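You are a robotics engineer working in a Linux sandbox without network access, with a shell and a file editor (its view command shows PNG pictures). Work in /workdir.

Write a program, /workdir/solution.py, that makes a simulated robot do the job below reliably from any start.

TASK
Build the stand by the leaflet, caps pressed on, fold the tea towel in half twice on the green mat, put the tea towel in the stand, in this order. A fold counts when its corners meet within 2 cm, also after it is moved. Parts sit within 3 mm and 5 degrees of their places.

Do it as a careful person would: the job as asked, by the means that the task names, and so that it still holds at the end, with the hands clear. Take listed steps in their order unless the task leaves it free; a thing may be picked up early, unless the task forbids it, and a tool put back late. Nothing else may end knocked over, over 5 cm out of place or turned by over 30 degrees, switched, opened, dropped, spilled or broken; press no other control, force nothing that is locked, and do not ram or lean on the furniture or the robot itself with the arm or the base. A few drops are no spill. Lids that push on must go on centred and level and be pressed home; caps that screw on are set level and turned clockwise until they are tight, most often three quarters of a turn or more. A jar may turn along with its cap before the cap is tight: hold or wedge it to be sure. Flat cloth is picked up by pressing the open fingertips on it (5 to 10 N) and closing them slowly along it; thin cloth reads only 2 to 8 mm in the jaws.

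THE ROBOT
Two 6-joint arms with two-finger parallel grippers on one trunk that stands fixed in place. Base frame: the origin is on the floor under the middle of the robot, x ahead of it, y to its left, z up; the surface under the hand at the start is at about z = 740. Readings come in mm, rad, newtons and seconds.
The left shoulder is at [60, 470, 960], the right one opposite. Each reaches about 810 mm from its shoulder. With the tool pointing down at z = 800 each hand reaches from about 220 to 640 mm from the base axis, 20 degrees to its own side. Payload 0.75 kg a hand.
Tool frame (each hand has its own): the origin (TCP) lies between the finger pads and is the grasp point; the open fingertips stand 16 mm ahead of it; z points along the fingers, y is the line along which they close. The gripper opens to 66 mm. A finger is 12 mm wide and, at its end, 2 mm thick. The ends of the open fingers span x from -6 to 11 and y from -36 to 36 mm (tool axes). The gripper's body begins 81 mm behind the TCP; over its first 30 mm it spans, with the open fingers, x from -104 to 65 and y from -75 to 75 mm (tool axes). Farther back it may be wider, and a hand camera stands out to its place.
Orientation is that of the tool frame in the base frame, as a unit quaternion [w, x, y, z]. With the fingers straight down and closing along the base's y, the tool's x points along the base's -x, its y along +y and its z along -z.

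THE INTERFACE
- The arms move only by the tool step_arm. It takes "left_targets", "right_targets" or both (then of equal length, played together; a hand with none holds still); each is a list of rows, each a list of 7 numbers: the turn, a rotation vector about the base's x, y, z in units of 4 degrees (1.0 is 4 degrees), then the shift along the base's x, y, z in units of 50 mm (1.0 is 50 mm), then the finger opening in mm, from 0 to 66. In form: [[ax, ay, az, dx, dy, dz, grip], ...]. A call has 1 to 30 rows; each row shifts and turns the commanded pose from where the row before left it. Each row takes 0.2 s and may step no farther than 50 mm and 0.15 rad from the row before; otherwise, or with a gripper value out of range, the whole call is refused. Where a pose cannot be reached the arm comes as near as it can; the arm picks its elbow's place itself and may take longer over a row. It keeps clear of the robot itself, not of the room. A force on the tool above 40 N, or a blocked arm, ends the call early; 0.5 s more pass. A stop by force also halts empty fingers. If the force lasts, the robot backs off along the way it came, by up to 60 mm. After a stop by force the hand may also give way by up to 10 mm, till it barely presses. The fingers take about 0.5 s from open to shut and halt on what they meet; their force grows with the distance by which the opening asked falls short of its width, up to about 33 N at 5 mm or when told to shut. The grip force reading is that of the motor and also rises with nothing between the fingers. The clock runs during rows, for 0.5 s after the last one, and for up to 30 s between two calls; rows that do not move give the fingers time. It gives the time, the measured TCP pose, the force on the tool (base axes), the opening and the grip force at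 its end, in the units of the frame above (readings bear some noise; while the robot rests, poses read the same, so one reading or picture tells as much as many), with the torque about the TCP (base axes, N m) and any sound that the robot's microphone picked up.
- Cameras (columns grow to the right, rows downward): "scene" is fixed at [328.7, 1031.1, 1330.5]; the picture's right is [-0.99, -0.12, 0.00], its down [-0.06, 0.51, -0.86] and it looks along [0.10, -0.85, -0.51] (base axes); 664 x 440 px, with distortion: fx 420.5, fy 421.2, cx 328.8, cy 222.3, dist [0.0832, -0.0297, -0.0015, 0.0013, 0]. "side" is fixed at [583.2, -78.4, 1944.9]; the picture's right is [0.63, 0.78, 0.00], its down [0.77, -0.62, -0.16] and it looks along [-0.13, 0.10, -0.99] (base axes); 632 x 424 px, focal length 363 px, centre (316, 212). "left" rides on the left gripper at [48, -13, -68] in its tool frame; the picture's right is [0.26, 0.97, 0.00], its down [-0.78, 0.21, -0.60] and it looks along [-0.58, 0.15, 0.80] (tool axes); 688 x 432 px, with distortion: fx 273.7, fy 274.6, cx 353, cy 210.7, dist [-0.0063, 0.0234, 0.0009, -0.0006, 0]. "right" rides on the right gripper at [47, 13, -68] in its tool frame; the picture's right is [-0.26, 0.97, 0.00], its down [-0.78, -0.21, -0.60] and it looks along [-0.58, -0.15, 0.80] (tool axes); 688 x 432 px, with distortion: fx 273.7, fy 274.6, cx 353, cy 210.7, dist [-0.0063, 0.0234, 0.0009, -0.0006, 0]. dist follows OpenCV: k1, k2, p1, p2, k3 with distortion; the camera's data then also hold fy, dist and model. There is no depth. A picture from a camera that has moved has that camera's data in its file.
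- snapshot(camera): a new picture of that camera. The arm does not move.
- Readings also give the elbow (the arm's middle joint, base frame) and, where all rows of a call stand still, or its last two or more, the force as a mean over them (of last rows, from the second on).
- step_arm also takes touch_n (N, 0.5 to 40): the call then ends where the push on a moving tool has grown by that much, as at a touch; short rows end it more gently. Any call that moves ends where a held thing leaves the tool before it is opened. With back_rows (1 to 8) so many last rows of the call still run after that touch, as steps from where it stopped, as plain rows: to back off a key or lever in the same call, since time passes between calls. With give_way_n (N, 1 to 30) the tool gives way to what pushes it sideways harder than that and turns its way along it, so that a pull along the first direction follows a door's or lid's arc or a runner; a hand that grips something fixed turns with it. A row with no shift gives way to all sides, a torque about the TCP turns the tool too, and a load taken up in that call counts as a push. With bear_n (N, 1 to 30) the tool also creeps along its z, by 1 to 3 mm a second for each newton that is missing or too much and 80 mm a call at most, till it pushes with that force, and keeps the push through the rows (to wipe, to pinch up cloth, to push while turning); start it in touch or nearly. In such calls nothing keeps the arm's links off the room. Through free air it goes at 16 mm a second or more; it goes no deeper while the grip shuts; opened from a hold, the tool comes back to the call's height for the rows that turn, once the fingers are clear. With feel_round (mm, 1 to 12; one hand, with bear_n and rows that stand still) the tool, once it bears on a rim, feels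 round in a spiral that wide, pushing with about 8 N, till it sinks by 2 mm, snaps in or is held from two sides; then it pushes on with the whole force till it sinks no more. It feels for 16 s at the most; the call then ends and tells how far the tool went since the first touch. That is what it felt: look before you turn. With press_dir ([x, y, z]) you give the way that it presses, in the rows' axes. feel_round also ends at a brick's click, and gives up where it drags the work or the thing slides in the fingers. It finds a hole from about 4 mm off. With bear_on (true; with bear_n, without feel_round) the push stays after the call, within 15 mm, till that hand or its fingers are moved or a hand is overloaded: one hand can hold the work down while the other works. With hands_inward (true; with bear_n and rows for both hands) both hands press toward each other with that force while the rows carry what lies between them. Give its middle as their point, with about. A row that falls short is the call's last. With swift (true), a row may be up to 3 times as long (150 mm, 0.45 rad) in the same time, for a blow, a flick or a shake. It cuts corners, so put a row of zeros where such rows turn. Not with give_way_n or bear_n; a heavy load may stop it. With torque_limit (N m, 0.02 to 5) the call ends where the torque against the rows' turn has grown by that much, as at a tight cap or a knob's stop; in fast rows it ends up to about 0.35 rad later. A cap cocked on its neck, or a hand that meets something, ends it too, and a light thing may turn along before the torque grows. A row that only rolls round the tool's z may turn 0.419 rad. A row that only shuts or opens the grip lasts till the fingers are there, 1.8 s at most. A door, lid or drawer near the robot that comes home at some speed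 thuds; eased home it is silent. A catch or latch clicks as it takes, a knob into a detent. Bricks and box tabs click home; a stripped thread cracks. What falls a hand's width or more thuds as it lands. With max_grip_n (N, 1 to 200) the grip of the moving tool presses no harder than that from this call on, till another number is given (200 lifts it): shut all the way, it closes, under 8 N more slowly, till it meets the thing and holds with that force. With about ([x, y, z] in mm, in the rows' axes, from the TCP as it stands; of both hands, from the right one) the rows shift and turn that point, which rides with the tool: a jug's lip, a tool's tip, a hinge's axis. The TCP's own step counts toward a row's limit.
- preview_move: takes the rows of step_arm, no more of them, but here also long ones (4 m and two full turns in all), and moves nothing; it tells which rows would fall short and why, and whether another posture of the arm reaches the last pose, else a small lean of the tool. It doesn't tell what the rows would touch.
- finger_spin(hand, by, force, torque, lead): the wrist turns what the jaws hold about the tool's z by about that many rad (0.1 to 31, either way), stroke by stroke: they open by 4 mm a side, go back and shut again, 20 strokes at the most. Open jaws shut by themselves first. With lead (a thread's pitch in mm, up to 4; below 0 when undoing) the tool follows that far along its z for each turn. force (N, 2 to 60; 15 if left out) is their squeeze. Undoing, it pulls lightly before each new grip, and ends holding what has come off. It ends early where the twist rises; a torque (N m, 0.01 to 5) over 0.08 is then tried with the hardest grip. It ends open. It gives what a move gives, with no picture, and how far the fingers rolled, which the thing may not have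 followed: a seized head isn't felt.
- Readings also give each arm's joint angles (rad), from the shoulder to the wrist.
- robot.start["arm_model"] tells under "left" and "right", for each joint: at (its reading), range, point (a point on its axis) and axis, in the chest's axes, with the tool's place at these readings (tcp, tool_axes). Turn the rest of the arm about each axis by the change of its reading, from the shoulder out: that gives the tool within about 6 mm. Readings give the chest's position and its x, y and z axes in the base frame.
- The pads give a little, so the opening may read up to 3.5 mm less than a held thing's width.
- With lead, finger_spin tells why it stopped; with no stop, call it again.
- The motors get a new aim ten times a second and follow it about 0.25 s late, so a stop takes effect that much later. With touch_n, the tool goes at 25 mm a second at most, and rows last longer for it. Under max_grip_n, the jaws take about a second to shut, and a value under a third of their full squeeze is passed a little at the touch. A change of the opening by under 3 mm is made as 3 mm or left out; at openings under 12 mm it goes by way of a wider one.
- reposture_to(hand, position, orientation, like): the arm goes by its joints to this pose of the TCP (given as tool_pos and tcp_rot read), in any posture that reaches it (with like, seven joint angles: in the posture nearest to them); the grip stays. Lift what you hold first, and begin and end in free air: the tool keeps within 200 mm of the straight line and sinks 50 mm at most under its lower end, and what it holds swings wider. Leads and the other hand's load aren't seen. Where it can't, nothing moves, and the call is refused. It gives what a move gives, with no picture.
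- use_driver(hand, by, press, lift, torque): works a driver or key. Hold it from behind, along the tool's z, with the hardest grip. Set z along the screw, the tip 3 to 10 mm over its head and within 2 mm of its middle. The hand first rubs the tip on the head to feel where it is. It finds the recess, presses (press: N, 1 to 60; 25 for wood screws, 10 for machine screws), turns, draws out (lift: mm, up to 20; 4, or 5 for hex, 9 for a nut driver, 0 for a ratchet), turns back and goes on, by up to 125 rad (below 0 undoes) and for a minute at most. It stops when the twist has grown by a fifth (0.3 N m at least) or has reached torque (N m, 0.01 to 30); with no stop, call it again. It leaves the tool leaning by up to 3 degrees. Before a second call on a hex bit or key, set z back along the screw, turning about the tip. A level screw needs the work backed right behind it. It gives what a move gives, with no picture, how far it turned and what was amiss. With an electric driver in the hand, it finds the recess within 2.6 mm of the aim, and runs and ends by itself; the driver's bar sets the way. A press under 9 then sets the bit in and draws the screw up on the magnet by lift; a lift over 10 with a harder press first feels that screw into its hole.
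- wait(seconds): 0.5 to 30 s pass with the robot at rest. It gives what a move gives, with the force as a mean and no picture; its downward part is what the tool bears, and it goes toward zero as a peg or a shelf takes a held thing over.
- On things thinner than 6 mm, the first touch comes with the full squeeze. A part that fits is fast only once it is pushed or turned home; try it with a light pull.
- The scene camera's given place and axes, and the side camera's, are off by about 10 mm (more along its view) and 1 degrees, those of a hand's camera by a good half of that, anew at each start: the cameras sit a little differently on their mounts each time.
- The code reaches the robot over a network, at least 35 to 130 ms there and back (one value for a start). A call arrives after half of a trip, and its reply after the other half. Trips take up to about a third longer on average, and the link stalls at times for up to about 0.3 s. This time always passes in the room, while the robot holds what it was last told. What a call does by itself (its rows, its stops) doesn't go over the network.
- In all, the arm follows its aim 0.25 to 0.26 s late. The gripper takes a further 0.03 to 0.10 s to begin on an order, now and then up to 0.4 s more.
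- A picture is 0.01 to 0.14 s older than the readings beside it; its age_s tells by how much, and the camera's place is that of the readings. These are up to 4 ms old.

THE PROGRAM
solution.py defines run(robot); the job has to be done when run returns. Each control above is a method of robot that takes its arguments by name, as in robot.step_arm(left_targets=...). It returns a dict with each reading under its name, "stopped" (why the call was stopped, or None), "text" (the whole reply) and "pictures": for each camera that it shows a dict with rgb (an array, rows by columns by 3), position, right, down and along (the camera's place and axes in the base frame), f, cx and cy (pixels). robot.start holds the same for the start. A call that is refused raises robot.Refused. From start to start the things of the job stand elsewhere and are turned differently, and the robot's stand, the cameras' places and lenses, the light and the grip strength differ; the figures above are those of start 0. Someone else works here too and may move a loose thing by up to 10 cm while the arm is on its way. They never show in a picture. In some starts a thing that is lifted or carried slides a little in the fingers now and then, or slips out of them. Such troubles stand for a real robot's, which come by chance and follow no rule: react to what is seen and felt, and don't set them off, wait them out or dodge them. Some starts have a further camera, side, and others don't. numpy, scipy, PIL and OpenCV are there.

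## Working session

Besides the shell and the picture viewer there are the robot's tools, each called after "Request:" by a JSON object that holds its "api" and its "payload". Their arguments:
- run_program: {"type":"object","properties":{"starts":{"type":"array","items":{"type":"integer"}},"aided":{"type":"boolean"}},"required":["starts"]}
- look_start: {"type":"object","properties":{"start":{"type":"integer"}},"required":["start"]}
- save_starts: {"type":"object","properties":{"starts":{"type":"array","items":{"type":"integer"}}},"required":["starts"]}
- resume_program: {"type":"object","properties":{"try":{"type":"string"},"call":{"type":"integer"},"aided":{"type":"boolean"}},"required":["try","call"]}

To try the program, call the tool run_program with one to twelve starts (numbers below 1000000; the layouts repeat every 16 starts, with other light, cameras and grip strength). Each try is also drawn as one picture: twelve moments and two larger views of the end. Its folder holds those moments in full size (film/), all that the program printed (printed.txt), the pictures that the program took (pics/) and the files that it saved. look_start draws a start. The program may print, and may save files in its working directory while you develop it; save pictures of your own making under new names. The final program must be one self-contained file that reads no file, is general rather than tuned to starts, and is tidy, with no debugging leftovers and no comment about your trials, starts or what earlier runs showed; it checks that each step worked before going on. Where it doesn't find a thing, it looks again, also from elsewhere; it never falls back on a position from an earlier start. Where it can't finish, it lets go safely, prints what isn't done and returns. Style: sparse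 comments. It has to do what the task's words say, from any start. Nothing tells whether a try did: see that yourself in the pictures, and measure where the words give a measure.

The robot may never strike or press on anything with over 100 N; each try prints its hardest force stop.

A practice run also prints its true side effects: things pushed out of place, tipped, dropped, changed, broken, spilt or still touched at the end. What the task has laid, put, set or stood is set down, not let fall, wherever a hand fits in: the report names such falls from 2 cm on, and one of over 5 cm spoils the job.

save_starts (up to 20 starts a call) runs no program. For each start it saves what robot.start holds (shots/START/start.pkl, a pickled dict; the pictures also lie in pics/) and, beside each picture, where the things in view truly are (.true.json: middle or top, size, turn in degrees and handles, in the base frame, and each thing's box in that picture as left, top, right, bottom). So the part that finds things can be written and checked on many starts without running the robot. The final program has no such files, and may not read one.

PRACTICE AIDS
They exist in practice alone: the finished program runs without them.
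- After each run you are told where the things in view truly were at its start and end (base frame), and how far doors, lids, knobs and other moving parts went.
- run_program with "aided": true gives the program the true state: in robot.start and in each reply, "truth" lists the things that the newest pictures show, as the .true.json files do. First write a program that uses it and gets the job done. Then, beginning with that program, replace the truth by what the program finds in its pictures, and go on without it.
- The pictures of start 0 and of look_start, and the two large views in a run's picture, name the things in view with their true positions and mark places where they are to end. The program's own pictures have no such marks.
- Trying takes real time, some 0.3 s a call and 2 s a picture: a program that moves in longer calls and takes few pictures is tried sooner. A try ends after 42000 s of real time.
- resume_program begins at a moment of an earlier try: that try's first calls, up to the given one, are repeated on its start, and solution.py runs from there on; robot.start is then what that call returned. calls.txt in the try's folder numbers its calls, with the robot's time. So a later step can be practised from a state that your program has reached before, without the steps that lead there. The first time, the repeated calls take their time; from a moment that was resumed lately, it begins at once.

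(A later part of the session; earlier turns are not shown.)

View /workdir/view/a.png

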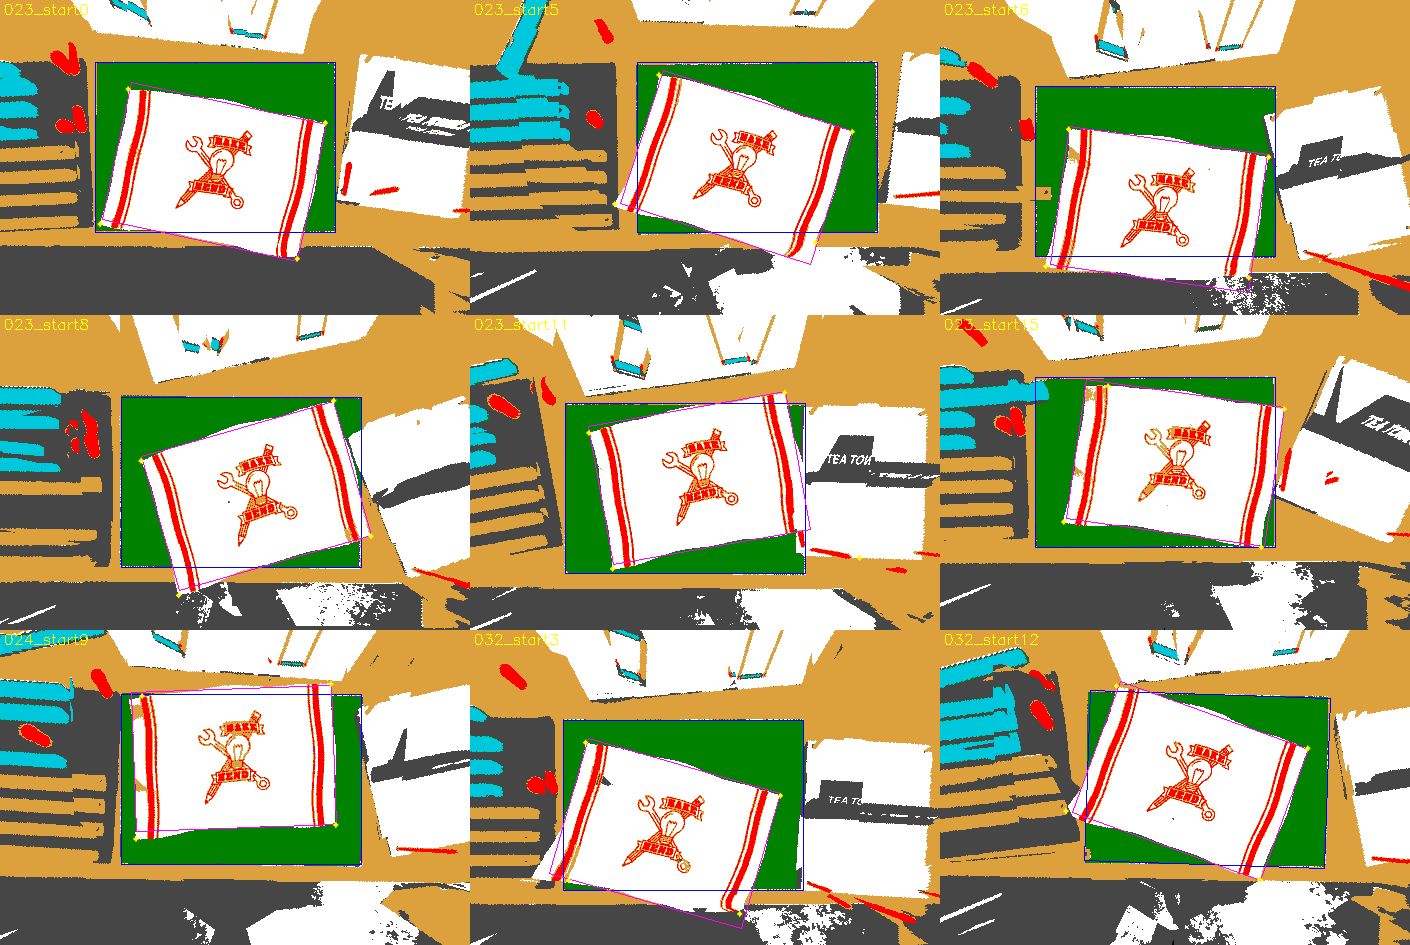

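```bash
cd /workdir && python3 - <<'EOF'
p='src/e_find.py'; s=open(p).read()
s=s[:s.index('\n\ndef cloth_merits')]
s+='''

class ClothView:
    """Tells cloth from what it lies on in some pictures. Poses of cloth are level."""

    def __init__(self, shots, mat):
        self.shots, self.mat = shots, mat

    def merits(self, chart):
        colours = chart.colours(self.shots, CLOTH)
        local = apply(inverse(self.mat), np.stack([chart.x, chart.y, 0 * chart.x], -1))
        on_mat = (np.abs(local[..., :2]) < MAT - 6).all(-1)
        return np.select([(colours == PALE) | (colours == RED), on_mat & (colours == WOOD),
                          (colours == UNSEEN) | on_mat & (colours == DARK)], [1, 1, 0], -1)

    def whole(self, half):
        """The rectangle of cloth with these half sizes, x pointing away from the robot, and how well it fits."""
        chart = Chart((150, -480), (780, 460), 3.0)
        pose, share = best_rectangle(chart, self.merits(chart), *half, 24, 2.0)
        return raised(pose, CLOTH), share

    def edges(self, guess, outside, size, reach):
        """Moves an outline, by up to about reach, onto that of the cloth."""
        chart = Chart(guess[:2, 3] - size - reach, guess[:2, 3] + size + reach, 1.0 if size < 120 else 2.0)
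        turns = bearing(guess[:, 0]) + rad(np.arange(-12, 13, 2 if size < 120 else 1))
        pose, share = best_outline(chart, self.merits(chart), outside, size, 8, turns)
        return raised(pose, CLOTH), share * (norm(pose[:2, 3] - guess[:2, 3]) < 1.4 * reach)

    def corner(self, guess, side, leg, reach):
        """The corner near guess, where the edge that x points out of meets the one on the given side."""
        def outside(x, y):
            return np.where(np.minimum(x, side * y) > -leg, np.maximum(x, side * y), np.inf)

        return self.edges(guess, outside, leg + 10, reach)

    def end(self, guess, half_width, leg, reach):
        """The middle of the end near guess, with x pointing out of it."""
        def outside(x, y):
            return np.where(x > -leg, np.maximum(x, np.abs(y) - half_width), np.inf)

        return self.edges(guess, outside, np.hypot(half_width, leg) + 10, reach)
'''
open(p,'w').write(s)

p='src/g_build.py'; s=open(p).read()
s=s.replace("""            raise Trouble('the hand cameras could not be calibrated')
""","""            raise Trouble('the hand cameras could not be calibrated')
        self.mat = find_mat(shots)
""")
s=s.replace("self.stand, self.board, self.slats, self.caps, self.built = None, None, [], [], []","self.mat, self.stand, self.board, self.slats, self.caps, self.built = None, None, None, [], [], []")
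open(p,'w').write(s)

p='src/f_hand.py'; s=open(p).read()
old=s[s.index('    def drag(self'):]
new='''    def drag(self, pulls, heading, depth):
        """Presses the open fingertips on spots and pulls them along: {arm: (from, to)}."""
        pitches = {arm: max(least_pitch(arm, spot, heading) for spot in ends) for arm, ends in pulls.items()}

        def poses(end, height):
            return {arm: [tip_pose(ends[end] + height * UP, heading, pitches[arm])] for arm, ends in pulls.items()}

        for arm in pulls:
            self.travel(arm, *poses(0, 40)[arm], *poses(0, 12)[arm], opening=OPEN)
        self.settle(*pulls, within=2)
        self.move_together(poses(0, -depth), speed=30)
        self.move_together(poses(1, -depth), speed=40, pressing=True)
        self.move_together(poses(1, 50), speed=100)
'''
s=s.replace(old,new); open(p,'w').write(s)
p='src/g_build.py'; s=open(p).read()
s=s.replace("self.drag(arm, centre + 2 * ahead, heading, by)","self.drag({arm: (centre + 2 * ahead, centre + 2 * ahead + by)}, heading, 3)")
open(p,'w').write(s)
EOF
cat > src/h_towel.py <<'EOF'


# ---------------------------------------------------------------- the towel

PINCH, PINCH_AHEAD, PINCH_ASIDE = 48.0, 16.0, 10.0
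STAND_BOX = [list(itertools.product(np.linspace(-146, 146, 9), (-116, 116), (-12, 0)))]
BUILT_BOX = [list(itertools.product(np.linspace(-146, 146, 9), (-116, 116), (-12, WOOD_TOP)))]
QUARTER = frame(axes=ACROSS)


def over(arm, point, heading, pitch=0.0):
    """The fingertips at point, the hand leaning as far as its reach asks for."""
    return leaned(arm, tip_pose(point, heading, pitch), np.asarray(point, float), 0.12)


class Folder(Builder):
    """Folds the towel and lays it in the stand."""

    def cloth(self, shots):
        box = BUILT_BOX if self.built else STAND_BOX
        return ClothView([shot.without(box, self.stand) for shot in shots], self.mat)

    def look_over_mat(self, places, tag):
        shots = []
        for arm in self.arms:
            shots += [self.look(arm, np.array([x, self.mat[1, 3] + arm.side * 160, CLOTH]), 0, 340, 12, 8, tag) for x in places]
            self.rest(arm)
        return self.cloth(shots)

    def towel_home(self):
        """Where the open towel lies on the mat, clear of the stand and with its far corners in reach."""
        return frame([max(385, self.mat[0, 3] - 90), max(self.mat[1, 3], apply(self.stand, STAND_BOX[0])[:, 1].max() + 225, -90), CLOTH])

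    def square_towel(self):
        """Slides the open towel to its home; returns its pose."""
        home = self.towel_home()
        for attempt in range(4):
            towel, share = self.look_over_mat((310, 460, 600), 'towel').whole(TOWEL)
            say('TOWEL', towel[:3, 3], float(deg(bearing(towel[:, 0]))), float(share), 'home', home[:3, 3]); peek(self, 'towel')  #dev
            if share < 0.5:
                raise Trouble('the towel does not lie open')
            spots = {arm: np.array([-65.0, arm.side * 140, 0]) for arm in self.arms}
            pulls = {arm: (apply(towel, spot), apply(home, spot)) for arm, spot in spots.items()}
            if attempt == 3 or max(norm(b - a) for a, b in pulls.values()) < 20:
                return towel
            self.drag(pulls, 0, 5)

    def pinch_corner(self, arm, towel):
        """Pinches up the far corner on the arm's side; returns the pitch of the hand."""
        corner = towel @ frame([TOWEL[0], arm.side * TOWEL[1], 0])
        shot = self.look(arm, apply(corner, [-25, -arm.side * 25, 0]), 0, 210, 13, 12, 'corner')
        corner, share = self.cloth([shot]).corner(corner, arm.side, 50, 40)
        say('CORNER', arm.name, corner[:3, 3], float(deg(bearing(corner[:, 0]))), float(share))  #dev
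        if share < 0.6:
            raise Trouble('a corner of the towel is not where it was')
        heading, inward = bearing(corner[:, 0]), -arm.side * corner[:3, 1]
        end = apply(corner, [-PINCH_AHEAD, 0, 0]) + (PINCH_ASIDE + PINCH) * inward
        start = end - (PINCH / 2 - 1) * inward
        pitch = max(least_pitch(arm, spot, heading) for spot in (start, end))
        self.travel(arm, tip_pose(start + 70 * UP, heading, pitch), tip_pose(start + 9 * UP, heading, pitch), opening=PINCH)
        self.settle(arm, within=2)
        self.shoot(arm, 'overcorner')  #dev
        self.move(arm, tip_pose(start - 6 * UP, heading, pitch), speed=30)
        self.move_together({arm: [tip_pose(end - 6 * UP, heading, pitch)]}, speed=12, pressing=True, grips={arm: 0})
        self.jaws(arm, 0, 2)
        say('PINCH', arm.name, float(deg(pitch)), arm.opening, arm.force, (arm.pose - arm.goal)[:3, 3])  #dev
        self.move(arm, tip_pose(end + 14 * UP, heading, pitch), speed=60)
        if arm.opening < 1:
            raise Trouble(f'the {arm.name} hand missed the towel')

    def fold_lengthwise(self):
        """Lifts the towel by its far corners, lays half of it toward the robot and the other half back over it."""
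        towel = self.square_towel()
        for arm in self.arms:
            self.pinch_corner(arm, towel)
        span, length = norm((self.left.goal - self.right.goal)[:2, 3]), 2 * TOWEL[0] - PINCH_AHEAD
        edge = frame([self.mat[0, 3] - 15, self.towel_home()[1, 3], CLOTH])

        def both(*stops):
            return {arm: [over(arm, apply(edge, [x, arm.side * span / 2, height]), bearing(edge[:, 0]), rad(pitch))
                          for x, height, pitch in stops] for arm in self.arms}

        lift = both((85, length, 35))
        self.move_together({arm: [shifted(arm.goal, [-40, 0, 120])] + lift[arm] for arm in self.arms}, speed=120)
        for _ in range(8):
            span += 8
            self.move_together(both((85, length, 35)))
            reached = apply(self.left.pose, TIP * UP)[1] - apply(self.right.pose, TIP * UP)[1]
            if span - reached > 4:
                break
        span = reached
        say('span', span, self.left.opening, self.right.opening); peek(self, 'hang')  #dev
        self.move_together(both((60, length - 70, 30), (-32, 145, 20), (-112, 140, 10)), speed=80)
        for stop, reach in (((-70, 60, 10), 45), ((-40, 32, 8), 15)):
            self.move_together(both(stop), speed=80)
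            found, share = self.cloth([self.shoot(arm, 'edge') for arm in self.arms]).end(edge, TOWEL[1] - 2, 30, reach)
            say('EDGE', found[:3, 3], float(deg(bearing(found[:, 0]))), float(share)); peek(self, 'edge')  #dev
            edge = found if share > 0.3 else edge
        pitch = max(deg(least_pitch(arm, apply(edge, [-10, arm.side * span / 2, 0]), bearing(edge[:, 0]))) for arm in self.arms)
        self.move_together(both((-13, 10, pitch)), speed=60)
        self.move_together(both((-10, -2, pitch)), speed=30)
        span += 54
        self.move_together(both((-10, -2, pitch)), speed=20, pressing=True, grips=dict.fromkeys(self.arms, PINCH))
        self.move_together({arm: [raised(arm.pose, 15), leaned(arm, raised(arm.goal, 130))] for arm in self.arms}, speed=80)
        return edge

    def measure_strip(self):
        """The pose of the once folded towel and by how much its layers miss each other."""
        view = self.look_over_mat((self.mat[0, 3] - 85,), 'strip')
        strip, share = view.whole(STRIP)
        corners = np.array([[view.corner(strip @ turn @ frame([STRIP[0], side * STRIP[1], 0]), side, 45, 30)[0][:3, 3]
                             for side in (1, -1)] for turn in (frame(), HALF_TURN)])
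        widths, lengths = norm(corners[0] - corners[1, ::-1], axis=1), norm(corners[:, 0] - corners[:, 1], axis=1)
        say('STRIP', strip[:3, 3], float(deg(bearing(strip[:, 0]))), float(share), widths, lengths); peek(self, 'strip')  #dev
        return strip

    def measure_end(self, arm, guess, heading, tilt=12):
        shot = self.look(arm, apply(guess, [-15, 0, 0]), heading, 270, 13, tilt, 'end')
        end, share = self.cloth([shot]).end(guess, STRIP[0], 45, 45)
        say('END', arm.name, end[:3, 3], float(deg(bearing(end[:, 0]))), float(share))  #dev
        if share < 0.5:
            raise Trouble('an end of the towel is not where it was')
        return end

    def scoop(self, arm, end, opening, layers):
        """Gathers all layers at an end: one finger pins them and the other sweeps in along the mat. Returns the grip's place."""
        inward, heading = -end[:3, 0], handy(arm, end[:3, 3], bearing(end[:, 1]))
        spot = end[:3, 3] + (opening - 6) * inward + (layers - 1) * UP
        tilt = spin(np.cross(inward, UP) * np.arctan2(layers, opening))
        pitch = least_pitch(arm, spot, heading)

        def pose(width, height):
            upright = tip_pose(-width / 2 * inward, heading, pitch)
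            return frame(spot + height * UP, tilt) @ upright

        self.travel(arm, pose(opening, 70), pose(opening, 9), opening=opening)
        self.settle(arm, within=2)
        self.shoot(arm, 'overend')  #dev
        self.move(arm, pose(opening, -7.5), speed=30)
        self.follow({arm: [pose(0, -7.5)]}, speed=12, pressing=True, grips={arm: 0})
        self.jaws(arm, 0, 2)
        say('SCOOP', arm.name, float(deg(pitch)), arm.opening, arm.force, (arm.pose - arm.goal)[:3, 3])  #dev
        spot = at_height(apply(arm.pose, TIP * UP), CLOTH)
        self.move(arm, over(arm, spot + 25 * UP, heading), speed=60)
        if arm.opening < 1:
            raise Trouble(f'the {arm.name} hand missed the towel')
        return spot

    def fold_across(self, strip):
        """The left hand lays the left end on the right one, which the right hand watches."""
        arm, opening = self.left, 54.0
        left, right = (strip @ frame([0, side * STRIP[1], 0], rz(side * np.pi / 2)) for side in (1, -1))
        left = self.measure_end(arm, left, 0)
        grip = self.scoop(arm, left, opening, 2)
        nearest = max(arm.shoulder[1] - 45 - np.sqrt(655 ** 2 - (right[0, 3] - arm.shoulder[0]) ** 2), self.towel_home()[1, 3] - 170)
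        pull = max(nearest - right[1, 3], 0) * strip[:3, 1]
        grip, right = grip + pull, shifted(right, pull)
        heading = bearing(strip[:, 0])

        def path(*stops):
            target = apply(right, [-hem, 0, 0])
            return [over(arm, grip + share * (target - grip) + height * UP, heading) for share, height in stops]

        hem = opening - 6 + 5
        self.move(arm, over(arm, grip + 25 * UP, heading), speed=60)
        self.move(arm, *path((0.25, 115), (0.5, 160), (0.7, 125)), speed=80)
        peek(self, 'up')  #dev
        right = self.measure_end(self.right, right, 1.2, 30)
        self.rest(self.right)
        self.move(arm, *path((0.9, 60), (1, 14)), speed=60)
        self.shoot(arm, 'laid'); peek(self, 'laid')  #dev
        self.follow({arm: [arm.goal]}, grips={arm: 30})
        self.jaws(arm, 30, 3)
        self.shoot(arm, 'laid'); peek(self, 'open')  #dev
        self.move(arm, over(arm, apply(right, [25, 0, 12]), heading), speed=40)
        self.shoot(arm, 'laid')  #dev
        self.move(arm, leaned(arm, raised(arm.goal, 60)), speed=80)
        self.rest(arm)
        peek(self, 'fold2')  #dev
        return right
EOF
cat > dev/e26.py <<'EOF'
def run(robot):
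    try:
        job = Folder(robot)
        job.prepare()
        job.survey_stand()
        job.rest(job.right)
        job.fold_lengthwise()
        say('FOLD1 done', job.calls)
        strip = job.measure_strip()
        right = job.fold_across(strip)
        job.measure_end(job.right, right, 0)
        job.look(job.right, apply(right, [-100, 0, 0]), 0, 300, 13, 10, 'folded')
        say('FOLD2 done', job.calls)
    except Exception:
        say(traceback.format_exc())
EOF
python3 - <<'EOF'
p='/workdir/dev/devtools.py'; s=open(p).read()
s=s.replace("cams=('scene', 'side')","cams=('scene',)")
s=s.replace("""            say('PEEK', rig.calls, tag, t.get('own_corners'), t.get('top_z'), t.get('lies_open'))
""","""            c = np.array(t['own_corners'])
            say('PEEK', rig.calls, tag, c.astype(int).tolist(), 'gaps', (c[3] - c[0])[:2], (c[2] - c[1])[:2], *(['second', (c[0] - c[1])[:2], (c[3] - c[2])[:2]] if norm(c[0] - c[1]) < 100 else []))
""")
open(p,'w').write(s)
EOF
python3 dev/build.py dev/devtools.py dev/e26.py && echo ok
```

```text
ok
```

Request:
{"api": "run_program", "payload": {"starts": [12], "aided": true}}

```text
start 12: the program ran to its end; ended at 240 s after 155 calls; force stops 0; side effects: tea towel is still touched; picture: runs/035_start12/film.png
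truly, at the start (base frame, mm): stand middle [481.0, -457.0, 779.0], turned -79.0 degrees; long slat middle [315.0, 302.0, 745.0], turned 96.0 degrees; long slat middle [391.0, 348.0, 754.0], turned -82.0 degrees; long slat middle [434.0, 354.0, 754.0], turned -82.0 degrees; long slat middle [476.0, 360.0, 754.0], turned -82.0 degrees; short slat middle [513.0, 406.0, 754.0], turned -82.0 degrees; short slat middle [555.0, 412.0, 754.0], turned -82.0 degrees; short slat middle [597.0, 418.0, 754.0], turned -82.0 degrees; short slat middle [680.0, 393.0, 751.0], turned -69.0 degrees; price board middle [481.0, -457.0, 778.0], turned -79.0 degrees; dowel cap middle [575.0, 238.0, 758.0], turned -51.0 degrees; dowel cap middle [651.0, 239.0, 758.0], turned 46.0 degrees; tea towel middle [481.0, -37.0, 741.0], its own corners [[408.0, 201.0, 757.0], [288.0, -178.0, 741.0], [550.0, -270.0, 741.0], [668.0, 111.0, 741.0]], 100% lying open; green mat top [485.0, -70.0, 740.0], turned -90.0 degrees; stand top [481.0, -457.0, 752.0], turned -79.0 degrees; slat board middle [497.0, 363.0, 744.0], turned -82.0 degrees
truly, at the end (base frame, mm): stand middle [481.0, -457.0, 779.0], turned -79.0 degrees; long slat middle [315.0, 302.0, 745.0], turned 96.0 degrees; long slat middle [389.0, 365.0, 754.0], turned -81.0 degrees; long slat middle [434.0, 354.0, 754.0], turned -82.0 degrees; long slat middle [476.0, 360.0, 754.0], turned -82.0 degrees; short slat middle [513.0, 406.0, 754.0], turned -82.0 degrees; short slat middle [555.0, 412.0, 754.0], turned -82.0 degrees; short slat middle [597.0, 418.0, 754.0], turned -82.0 degrees; short slat middle [680.0, 393.0, 751.0], turned -69.0 degrees; price board middle [481.0, -457.0, 778.0], turned -79.0 degrees; dowel cap middle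 [575.0, 238.0, 758.0], turned -51.0 degrees; dowel cap middle [651.0, 239.0, 758.0], turned 46.0 degrees; tea towel middle [431.0, -16.0, 746.0], its own corners [[503.0, -69.0, 772.0], [500.0, -117.0, 741.0], [504.0, -108.0, 743.0], [477.0, -71.0, 768.0]], 27% lying open; green mat top [485.0, -70.0, 740.0], turned -90.0 degrees; stand top [481.0, -457.0, 752.0], turned -79.0 degrees; stand leaflet middle [792.0, -97.0, 873.0], turned -82.0 degrees
```

```bash
cd /workdir && grep -v "shot\|settle\|cal " runs/035_start12/log.txt | cut -c1-220; cd dev; cat > t23.py <<'EOF'
from lib import *
r=sys.argv[1]
P,L=peeks(r); 
k=float(sys.argv[2]) if len(sys.argv)>2 else 1
grid([p[60:340,60:520] for p in P],cols=3,labels=L,scale=k)
EOF
python3 t23.py 035_start12
```

```text
TOWEL [480. -45. 741.] -20.0 0.86 home [394. -76. 741.]
PEEK 60 towel [[408, 201, 757], [288, -178, 741], [550, -270, 741], [668, 111, 741]] gaps [260. -90.] [262. -92.]
TOWEL [402. -81. 741.] -2.0 0.8 home [394. -76. 741.]
PEEK 84 towel [[269, 141, 734], [273, -254, 707], [524, -281, 741], [540, 119, 741]] gaps [271. -22.] [251. -27.]
CORNER left [541.89 112.99 741.  ] 0.0 0.96
PINCH left 25.0 2.7 [0.5 1.9 5.9] [7.26 2.68 8.59]
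CORNER right [ 520.93 -283.76  741.  ] -6.0 0.97
PINCH right 0.0 2.7 [-5.1 -4.8  8.9] [ 2.48 -8.61  5.59]
span 304.0 2.7 2.7
PEEK 112 hang [[526, 140, 762], [534, -257, 769], [583, -222, 1003], [568, 83, 987]] gaps [ 42. -57.] [49. 35.]
EDGE [475.74 -65.26 741.  ] -1.0 0.41
PEEK 117 edge [[485, 141, 741], [479, -258, 741], [424, -225, 788], [405, 81, 777]] gaps [-80. -60.] [-55.  33.]
EDGE [476.48 -64.52 741.  ] 0.0 0.45
PEEK 121 edge [[485, 141, 741], [478, -258, 741], [456, -213, 759], [441, 93, 748]] gaps [-44. -48.] [-22.  45.]
FOLD1 done 125
STRIP [411. -66. 741.] 0.0 0.8 [151.08 136.06] [403.21 402.  ]
PEEK 132 strip [[489, 142, 741], [482, -258, 741], [482, -254, 743], [455, 141, 746]] gaps [-34.  -1.] [0. 4.]
END left [419.78 132.78 741.  ] 92.0 0.76
SCOOP left 0.0 8.0 [-3.4  8.  12.5] [6.21 3.   8.2 ]
PEEK 145 up [[481, 37, 871], [499, -116, 741], [503, -108, 742], [444, 37, 878]] gaps [-37.   0.] [4. 8.]
END right [ 435.78 -125.07  741.  ] -86.0 0.85
PEEK 151 laid [[487, -34, 769], [500, -117, 741], [503, -109, 742], [456, -46, 769]] gaps [-31. -12.] [3. 8.] second [-13.  83.] [-47.  63.]
PEEK 155 open [[503, -69, 772], [500, -117, 741], [504, -108, 743], [477, -71, 768]] gaps [-26.  -2.] [4. 9.] second [ 3. 48.] [-27.  37.]
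Traceback (most recent call last):
  File "solution.py", line 1779, in run
    right = job.fold_across(strip)
  File "solution.py", line 1699, in fold_across
    self.move(arm, over(arm, apply(right, [25, 0, 12]), heading), speed=40)
    ~~~~~~~~~^^^^^^^^^^^^^^^^^^^^^^^^^^^^^^^^^^^^^^^^^^^^^^^^^^^^^^^^^^^^^^
  File "solution.py", line 329, in move
    self.move_together({arm: path[1:]}, speed)
    ~~~~~~~~~~~~~~~~~~^^^^^^^^^^^^^^^^^^^^^^^^
  File "solution.py", line 332, in move_together
    stopped = self.follow(paths, speed, **options)
  File "solution.py", line 293, in follow
    raise Trouble(f'the {arm.name} arm cannot reach {pose[:3, 3].round()}')
<run_path>.Trouble: the left arm cannot reach [430. -86. 769.]
```

View /workdir/view/a.png

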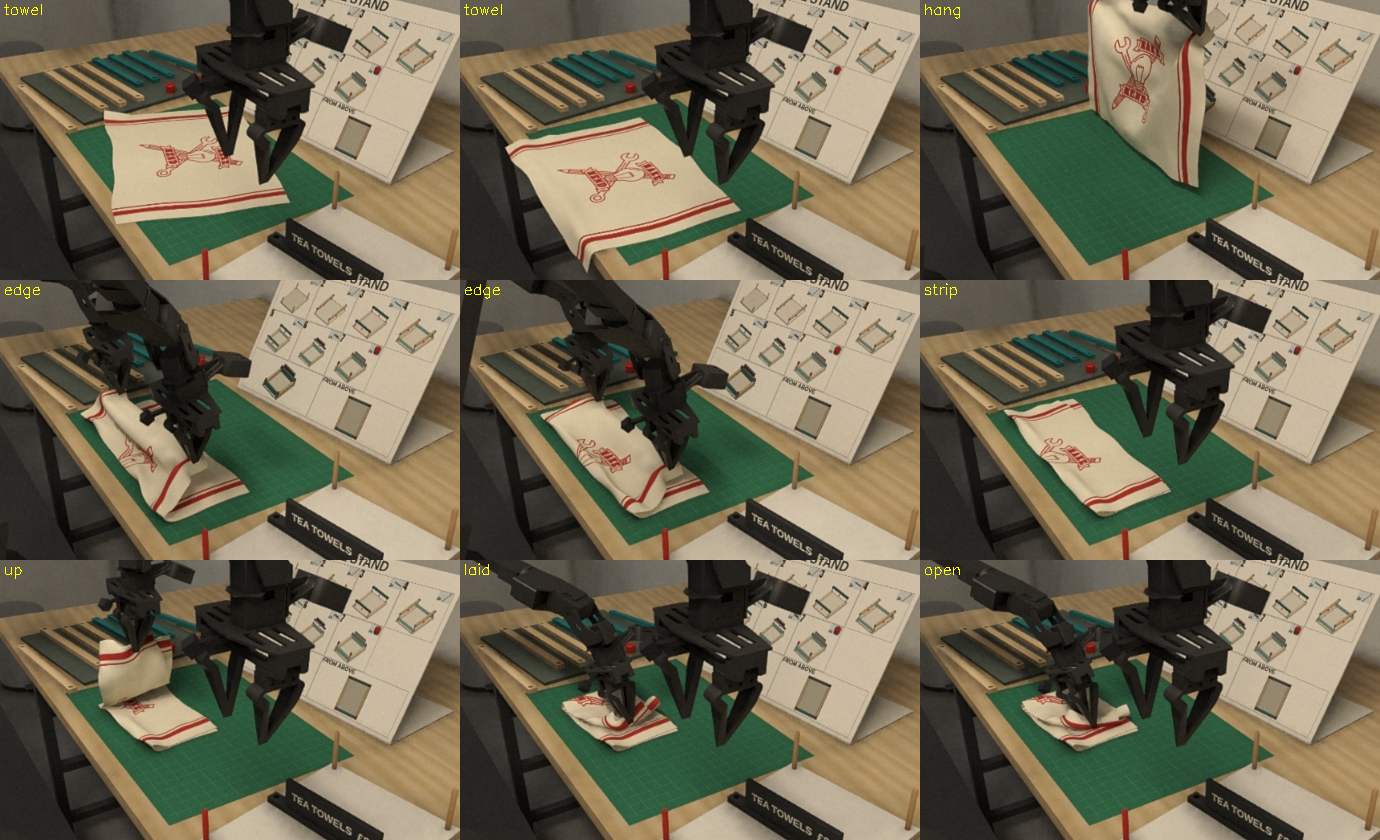

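```bash
cd /workdir/dev && cat > t24.py <<'EOF'
from lib import *
r=sys.argv[1]; tags=sys.argv[2].split(',')
S=[s for s in shots(r) if s.tag in tags]
crop=int(sys.argv[3]) if len(sys.argv)>3 else 300
grid([s.rgb[:crop] for s in S],cols=int(sys.argv[4]) if len(sys.argv)>4 else 2,labels=['%d %s %s'%(s.n,s.arm.name,s.tag) for s in S],scale=float(sys.argv[5]) if len(sys.argv)>5 else 0.8)
EOF
python3 t24.py 035_start12 overcorner,edge,strip,laid 300
```

```text
(no output)
```

View /workdir/view/a.png

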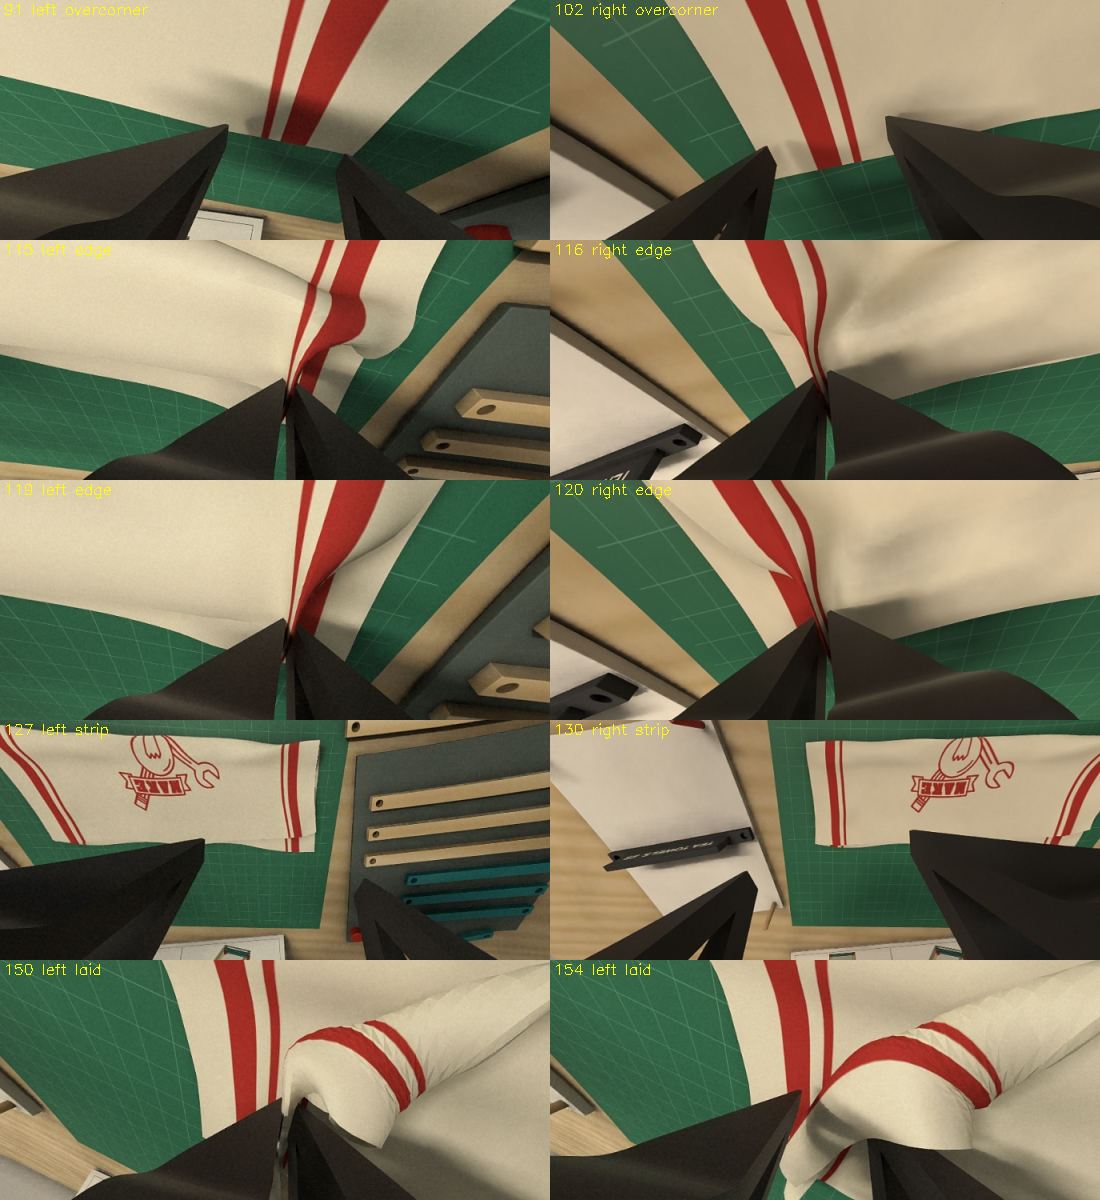

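```bash
cd /workdir && python3 - <<'EOF'
p='src/h_towel.py'; s=open(p).read()
a=s.index("    def pinch_corner"); b=s.index("    def measure_strip")
s=s[:a]+'''    def pinch_corner(self, arm, towel):
        """Pinches up the far corner on the arm's side; returns the hand's pitch and how far the edge lies ahead of it."""
        corner = towel @ frame([TOWEL[0], arm.side * TOWEL[1], 0])
        shot = self.look(arm, apply(corner, [-25, -arm.side * 25, 0]), 0, 210, 13, 12, 'corner')
        corner, share = self.cloth([shot]).corner(corner, arm.side, 50, 40)
        say('CORNER', arm.name, corner[:3, 3], float(deg(bearing(corner[:, 0]))), float(share))  #dev
        if share < 0.6:
            raise Trouble('a corner of the towel is not where it was')
        heading, inward = bearing(corner[:, 0]), -arm.side * corner[:3, 1]
        end = apply(corner, [-PINCH_AHEAD, 0, 0]) + (PINCH_ASIDE + PINCH) * inward
        pitch = least_pitch(arm, end - 8 * corner[:3, 0], heading)
        end -= 25 * pitch * corner[:3, 0]
        start = end - (PINCH / 2 - 1) * inward
        self.travel(arm, tip_pose(start + 70 * UP, heading, pitch), tip_pose(start + 9 * UP, heading, pitch), opening=PINCH)
        self.settle(arm, within=2)
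        self.shoot(arm, 'overcorner')  #dev
        self.move(arm, tip_pose(start - 6 * UP, heading, pitch), speed=30)
        self.move_together({arm: [tip_pose(end - 6 * UP, heading, pitch)]}, speed=12, pressing=True, grips={arm: 0})
        self.jaws(arm, 0, 2)
        hem = (corner[:3, 3] - end - apply(arm.pose, TIP * UP) + apply(arm.goal, TIP * UP)) @ corner[:3, 0]
        say('PINCH', arm.name, float(deg(pitch)), arm.opening, arm.force, (arm.pose - arm.goal)[:3, 3], 'hem', hem)  #dev
        self.move(arm, tip_pose(end + 14 * UP, heading, pitch), speed=60)
        if arm.opening < 1:
            raise Trouble(f'the {arm.name} hand missed the towel')
        return pitch, hem

    def fold_lengthwise(self):
        """Lifts the towel by its far corners, lays half of it toward the robot and the other half back over it."""
        towel = self.square_towel()
        grips = {arm: self.pinch_corner(arm, towel) for arm in self.arms}
        span, length = norm((self.left.goal - self.right.goal)[:2, 3]), 2 * TOWEL[0] - PINCH_AHEAD
        edge = frame([self.mat[0, 3] - 22, self.towel_home()[1, 3], CLOTH])

        def both(*stops):
            """Each stop: where the held edge is, from where it is to end, its height and the added pitch."""
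            return {arm: [over(arm, apply(edge, [x - hem, arm.side * span / 2, height]), bearing(edge[:, 0]),
                               min(pitch + rad(lean), rad(38))) for x, height, lean in stops]
                    for arm, (pitch, hem) in grips.items()}

        lift = both((100, length, 35))
        self.move_together({arm: [shifted(arm.goal, [-40, 0, 120])] + lift[arm] for arm in self.arms}, speed=120)
        for _ in range(8):
            span += 8
            self.move_together(both((100, length, 35)))
            reached = apply(self.left.pose, TIP * UP)[1] - apply(self.right.pose, TIP * UP)[1]
            if span - reached > 4:
                break
        span = reached
        say('span', span, self.left.opening, self.right.opening); peek(self, 'hang')  #dev
        self.move_together(both((75, length - 70, 30), (-20, 145, 15), (-104, 140, 5)), speed=80)
        for stop, reach in (((-55, 60, 5), 45), ((-25, 32, 3), 15)):
            self.move_together(both(stop), speed=80)
            found, share = self.cloth([self.shoot(arm, 'edge') for arm in self.arms]).end(edge, TOWEL[1] - 2, 30, reach)
            say('EDGE', found[:3, 3], float(deg(bearing(found[:, 0]))), float(share))  #dev
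            edge = found if share > 0.3 else edge
        self.move_together(both((1, 10, 0)), speed=60)
        peek(self, 'edge')  #dev
        self.move_together(both((4, -2, 0)), speed=30)
        span += 54
        self.move_together(both((4, -2, 0)), speed=20, pressing=True, grips=dict.fromkeys(self.arms, PINCH))
        say('released', *[(arm.pose - arm.goal)[:3, 3] for arm in self.arms])  #dev
        self.move_together({arm: [raised(arm.pose, 15), leaned(arm, raised(arm.goal, 130))] for arm in self.arms}, speed=80)
        return edge

'''+s[b:]
s=s.replace("48.0, 16.0, 10.0","48.0, 18.0, 10.0")
a=s.index("    def fold_across")
s=s[:a]+'''    def fold_across(self, strip):
        """The left hand lays the left end on the right one, which the right hand watches."""
        arm, opening, hem = self.left, 54.0, 53.0
        left, right = (strip @ frame([0, side * STRIP[1], 0], rz(side * np.pi / 2)) for side in (1, -1))
        grip = self.scoop(arm, self.measure_end(arm, left, 0), opening, 2)
        nearest = max(arm.shoulder[1] - np.sqrt(665 ** 2 - (right[0, 3] - arm.shoulder[0]) ** 2), self.towel_home()[1, 3] - 165)
        pull = max(nearest - right[1, 3], 0) * strip[:3, 1]
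        grip, right, heading = grip + pull, shifted(right, pull), bearing(strip[:, 0])

        def path(*stops):
            target = apply(right, [-hem, 0, 0])
            return [over(arm, grip + share * (target - grip) + height * UP, heading) for share, height in stops]

        self.move(arm, over(arm, grip + 25 * UP, heading), speed=60)
        self.move(arm, *path((0.25, 115), (0.5, 160), (0.7, 125)), speed=80)
        peek(self, 'up')  #dev
        right = self.measure_end(self.right, right, 1.2, 30)
        self.rest(self.right)
        heading = bearing(right[:, 1])
        self.move(arm, *path((0.9, 60), (1, 14)), speed=60)
        peek(self, 'laid')  #dev
        self.follow({arm: [over(arm, apply(right, [10 - hem, 0, 14]), heading)]}, speed=12, grips={arm: 22})
        self.move(arm, over(arm, apply(right, [0, 0, 14]), heading), speed=40)
        peek(self, 'swept')  #dev
        self.move(arm, leaned(arm, raised(arm.goal, 60)), speed=80)
        self.rest(arm)
        peek(self, 'fold2')  #dev
        return right
'''
open(p,'w').write(s)
EOF
python3 dev/build.py dev/devtools.py dev/e26.py
```

```text
(no output)
```

Request:
{"api": "run_program", "payload": {"starts": [12,5,11,6], "aided": true}}

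```text
start 12: the program ran to its end; ended at 253 s after 159 calls; force stops 0; side effects: none; picture: runs/036_start12/film.png
truly, at the start (base frame, mm): stand middle [481.0, -457.0, 779.0], turned -79.0 degrees; long slat middle [315.0, 302.0, 745.0], turned 96.0 degrees; long slat middle [391.0, 348.0, 754.0], turned -82.0 degrees; long slat middle [434.0, 354.0, 754.0], turned -82.0 degrees; long slat middle [476.0, 360.0, 754.0], turned -82.0 degrees; short slat middle [513.0, 406.0, 754.0], turned -82.0 degrees; short slat middle [555.0, 412.0, 754.0], turned -82.0 degrees; short slat middle [597.0, 418.0, 754.0], turned -82.0 degrees; short slat middle [680.0, 393.0, 751.0], turned -69.0 degrees; price board middle [481.0, -457.0, 778.0], turned -79.0 degrees; dowel cap middle [575.0, 238.0, 758.0], turned -51.0 degrees; dowel cap middle [651.0, 239.0, 758.0], turned 46.0 degrees; tea towel middle [481.0, -37.0, 741.0], its own corners [[408.0, 201.0, 757.0], [288.0, -178.0, 741.0], [550.0, -270.0, 741.0], [668.0, 111.0, 741.0]], 100% lying open; green mat top [485.0, -70.0, 740.0], turned -90.0 degrees; stand top [481.0, -457.0, 752.0], turned -79.0 degrees; slat board middle [497.0, 363.0, 744.0], turned -82.0 degrees
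truly, at the end (base frame, mm): stand middle [481.0, -457.0, 779.0], turned -79.0 degrees; long slat middle [315.0, 302.0, 745.0], turned 96.0 degrees; long slat middle [391.0, 348.0, 754.0], turned -82.0 degrees; long slat middle [434.0, 354.0, 754.0], turned -82.0 degrees; long slat middle [476.0, 360.0, 754.0], turned -82.0 degrees; short slat middle [513.0, 406.0, 754.0], turned -82.0 degrees; short slat middle [555.0, 412.0, 754.0], turned -82.0 degrees; short slat middle [597.0, 418.0, 754.0], turned -82.0 degrees; short slat middle [680.0, 393.0, 751.0], turned -69.0 degrees; price board middle [481.0, -457.0, 778.0], turned -79.0 degrees; dowel cap middle [575.0, 238.0, 758.0], turned -51.0 degrees; dowel cap middle [651.0, 239.0, 758.0], turned 46.0 degrees; tea towel middle [414.0, -24.0, 745.0], its own corners [[488.0, -112.0, 752.0], [477.0, -118.0, 741.0], [487.0, -108.0, 743.0], [472.0, -120.0, 758.0]], 28% lying open; green mat top [485.0, -70.0, 740.0], turned -90.0 degrees; stand top [481.0, -457.0, 752.0], turned -79.0 degrees; slat board middle [497.0, 363.0, 744.0], turned -82.0 degrees

start 5: the program ran to its end; ended at 252 s after 159 calls; force stops 0; side effects: none; picture: runs/036_start5/film.png
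truly, at the start (base frame, mm): stand middle [500.0, -488.0, 779.0], turned -97.0 degrees; long slat middle [338.0, 315.0, 754.0], turned -89.0 degrees; long slat middle [380.0, 316.0, 754.0], turned -89.0 degrees; long slat middle [423.0, 316.0, 754.0], turned -89.0 degrees; long slat middle [466.0, 317.0, 754.0], turned -89.0 degrees; short slat middle [508.0, 357.0, 754.0], turned -89.0 degrees; short slat middle [551.0, 358.0, 754.0], turned -89.0 degrees; short slat middle [594.0, 358.0, 754.0], turned -89.0 degrees; short slat middle [723.0, 323.0, 751.0], turned 159.0 degrees; price board middle [500.0, -488.0, 778.0], turned -97.0 degrees; dowel cap middle [534.0, 192.0, 758.0], turned -89.0 degrees; dowel cap middle [708.0, 175.0, 749.0], turned 138.0 degrees; tea towel middle [446.0, -78.0, 741.0], its own corners [[371.0, 160.0, 753.0], [257.0, -220.0, 727.0], [515.0, -311.0, 741.0], [633.0, 72.0, 741.0]], 100% lying open; green mat top [485.0, -120.0, 740.0], turned -90.0 degrees; stand top [500.0, -488.0, 752.0], turned -97.0 degrees; slat board middle [488.0, 317.0, 744.0], turned -89.0 degrees
truly, at the end (base frame, mm): stand middle [500.0, -488.0, 779.0], turned -97.0 degrees; long slat middle [338.0, 315.0, 754.0], turned -89.0 degrees; long slat middle [380.0, 316.0, 754.0], turned -89.0 degrees; long slat middle [423.0, 316.0, 754.0], turned -89.0 degrees; long slat middle [466.0, 317.0, 754.0], turned -89.0 degrees; short slat middle [508.0, 357.0, 754.0], turned -89.0 degrees; short slat middle [551.0, 358.0, 754.0], turned -89.0 degrees; short slat middle [594.0, 358.0, 754.0], turned -89.0 degrees; short slat middle [723.0, 323.0, 751.0], turned 159.0 degrees; price board middle [500.0, -488.0, 778.0], turned -97.0 degrees; dowel cap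 middle [534.0, 192.0, 758.0], turned -89.0 degrees; dowel cap middle [708.0, 175.0, 749.0], turned 138.0 degrees; tea towel middle [385.0, -16.0, 746.0], its own corners [[462.0, -117.0, 747.0], [447.0, -87.0, 741.0], [467.0, -88.0, 741.0], [454.0, -118.0, 742.0]], 27% lying open; green mat top [485.0, -120.0, 740.0], turned -90.0 degrees; stand top [500.0, -488.0, 752.0], turned -97.0 degrees; slat board middle [488.0, 317.0, 744.0], turned -89.0 degrees

start 11: the program ran to its end; ended at 255 s after 162 calls; force stops 0; side effects: none; picture: runs/036_start11/film.png
truly, at the start (base frame, mm): stand middle [446.0, -311.0, 779.0], turned -92.0 degrees; long slat middle [307.0, 431.0, 754.0], turned -80.0 degrees; long slat middle [349.0, 439.0, 754.0], turned -80.0 degrees; long slat middle [391.0, 447.0, 754.0], turned -80.0 degrees; long slat middle [433.0, 455.0, 754.0], turned -80.0 degrees; short slat middle [468.0, 502.0, 754.0], turned -80.0 degrees; short slat middle [510.0, 510.0, 754.0], turned -80.0 degrees; short slat middle [552.0, 517.0, 754.0], turned -80.0 degrees; short slat middle [639.0, 470.0, 751.0], turned -72.0 degrees; price board middle [446.0, -311.0, 778.0], turned -92.0 degrees; dowel cap middle [578.0, 361.0, 758.0], turned 63.0 degrees; dowel cap middle [614.0, 301.0, 749.0], turned -111.0 degrees; tea towel middle [456.0, 2.0, 741.0], its own corners [[274.0, 176.0, 741.0], [357.0, -210.0, 762.0], [629.0, -169.0, 741.0], [547.0, 223.0, 741.0]], 100% lying open; green mat top [435.0, 30.0, 740.0], turned -90.0 degrees; stand top [446.0, -311.0, 752.0], turned -92.0 degrees; slat board middle [454.0, 459.0, 744.0], turned -80.0 degrees
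truly, at the end (base frame, mm): stand middle [446.0, -311.0, 779.0], turned -92.0 degrees; long slat middle [307.0, 431.0, 754.0], turned -80.0 degrees; long slat middle [349.0, 439.0, 754.0], turned -80.0 degrees; long slat middle [391.0, 447.0, 754.0], turned -80.0 degrees; long slat middle [433.0, 455.0, 754.0], turned -80.0 degrees; short slat middle [468.0, 502.0, 754.0], turned -80.0 degrees; short slat middle [510.0, 510.0, 754.0], turned -80.0 degrees; short slat middle [552.0, 517.0, 754.0], turned -80.0 degrees; short slat middle [639.0, 470.0, 751.0], turned -72.0 degrees; price board middle [384.0, -278.0, 759.0], turned -71.0 degrees; dowel cap middle [578.0, 361.0, 758.0], turned 63.0 degrees; dowel cap middle [614.0, 301.0, 749.0], turned -111.0 degrees; tea towel middle [359.0, -58.0, 748.0], its own corners [[412.0, -116.0, 783.0], [419.0, -147.0, 741.0], [435.0, -135.0, 742.0], [419.0, -104.0, 746.0]], 25% lying open; green mat top [435.0, 30.0, 740.0], turned -90.0 degrees; stand top [446.0, -311.0, 752.0], turned -92.0 degrees; slat board middle [454.0, 459.0, 744.0], turned -80.0 degrees

start 6: the program ran to its end; ended at 319 s after 210 calls; force stops 1, the hardest at 40 N; side effects: none; picture: runs/036_start6/film.png
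truly, at the start (base frame, mm): stand middle [431.0, -323.0, 779.0], turned -76.0 degrees; long slat middle [296.0, 456.0, 754.0], turned -89.0 degrees; long slat middle [339.0, 457.0, 754.0], turned -89.0 degrees; long slat middle [382.0, 378.0, 754.0], turned 90.0 degrees; long slat middle [424.0, 458.0, 754.0], turned -89.0 degrees; short slat middle [467.0, 499.0, 754.0], turned -89.0 degrees; short slat middle [513.0, 545.0, 754.0], turned 90.0 degrees; short slat middle [552.0, 500.0, 754.0], turned -89.0 degrees; short slat middle [674.0, 524.0, 745.0], turned 80.0 degrees; price board middle [431.0, -323.0, 778.0], turned -76.0 degrees; dowel cap middle [503.0, 283.0, 751.0], turned 13.0 degrees; dowel cap middle [606.0, 349.0, 758.0], turned -93.0 degrees; tea towel middle [361.0, 25.0, 740.0], its own corners [[247.0, 251.0, 741.0], [213.0, -147.0, 708.0], [467.0, -194.0, 741.0], [520.0, 204.0, 741.0]], 100% lying open; green mat top [435.0, 30.0, 740.0], turned -90.0 degrees; stand top [431.0, -323.0, 752.0], turned -76.0 degrees
truly, at the end (base frame, mm): stand middle [431.0, -323.0, 779.0], turned -76.0 degrees; long slat middle [296.0, 456.0, 754.0], turned -89.0 degrees; long slat middle [339.0, 457.0, 754.0], turned -89.0 degrees; long slat middle [378.0, 406.0, 754.0], turned 89.0 degrees; long slat middle [424.0, 458.0, 754.0], turned -89.0 degrees; short slat middle [467.0, 499.0, 754.0], turned -89.0 degrees; short slat middle [513.0, 545.0, 754.0], turned 90.0 degrees; short slat middle [552.0, 500.0, 754.0], turned -89.0 degrees; short slat middle [674.0, 524.0, 745.0], turned 80.0 degrees; price board middle [431.0, -323.0, 778.0], turned -76.0 degrees; dowel cap middle [503.0, 283.0, 751.0], turned 13.0 degrees; dowel cap middle [606.0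, 349.0, 758.0], turned -93.0 degrees; tea towel middle [359.0, -21.0, 748.0], its own corners [[406.0, -119.0, 772.0], [415.0, -116.0, 741.0], [422.0, -111.0, 742.0], [389.0, -99.0, 760.0]], 25% lying open; green mat top [435.0, 30.0, 740.0], turned -90.0 degrees; stand top [431.0, -323.0, 752.0], turned -76.0 degrees; slat board middle [446.0, 459.0, 744.0], turned -89.0 degrees
```

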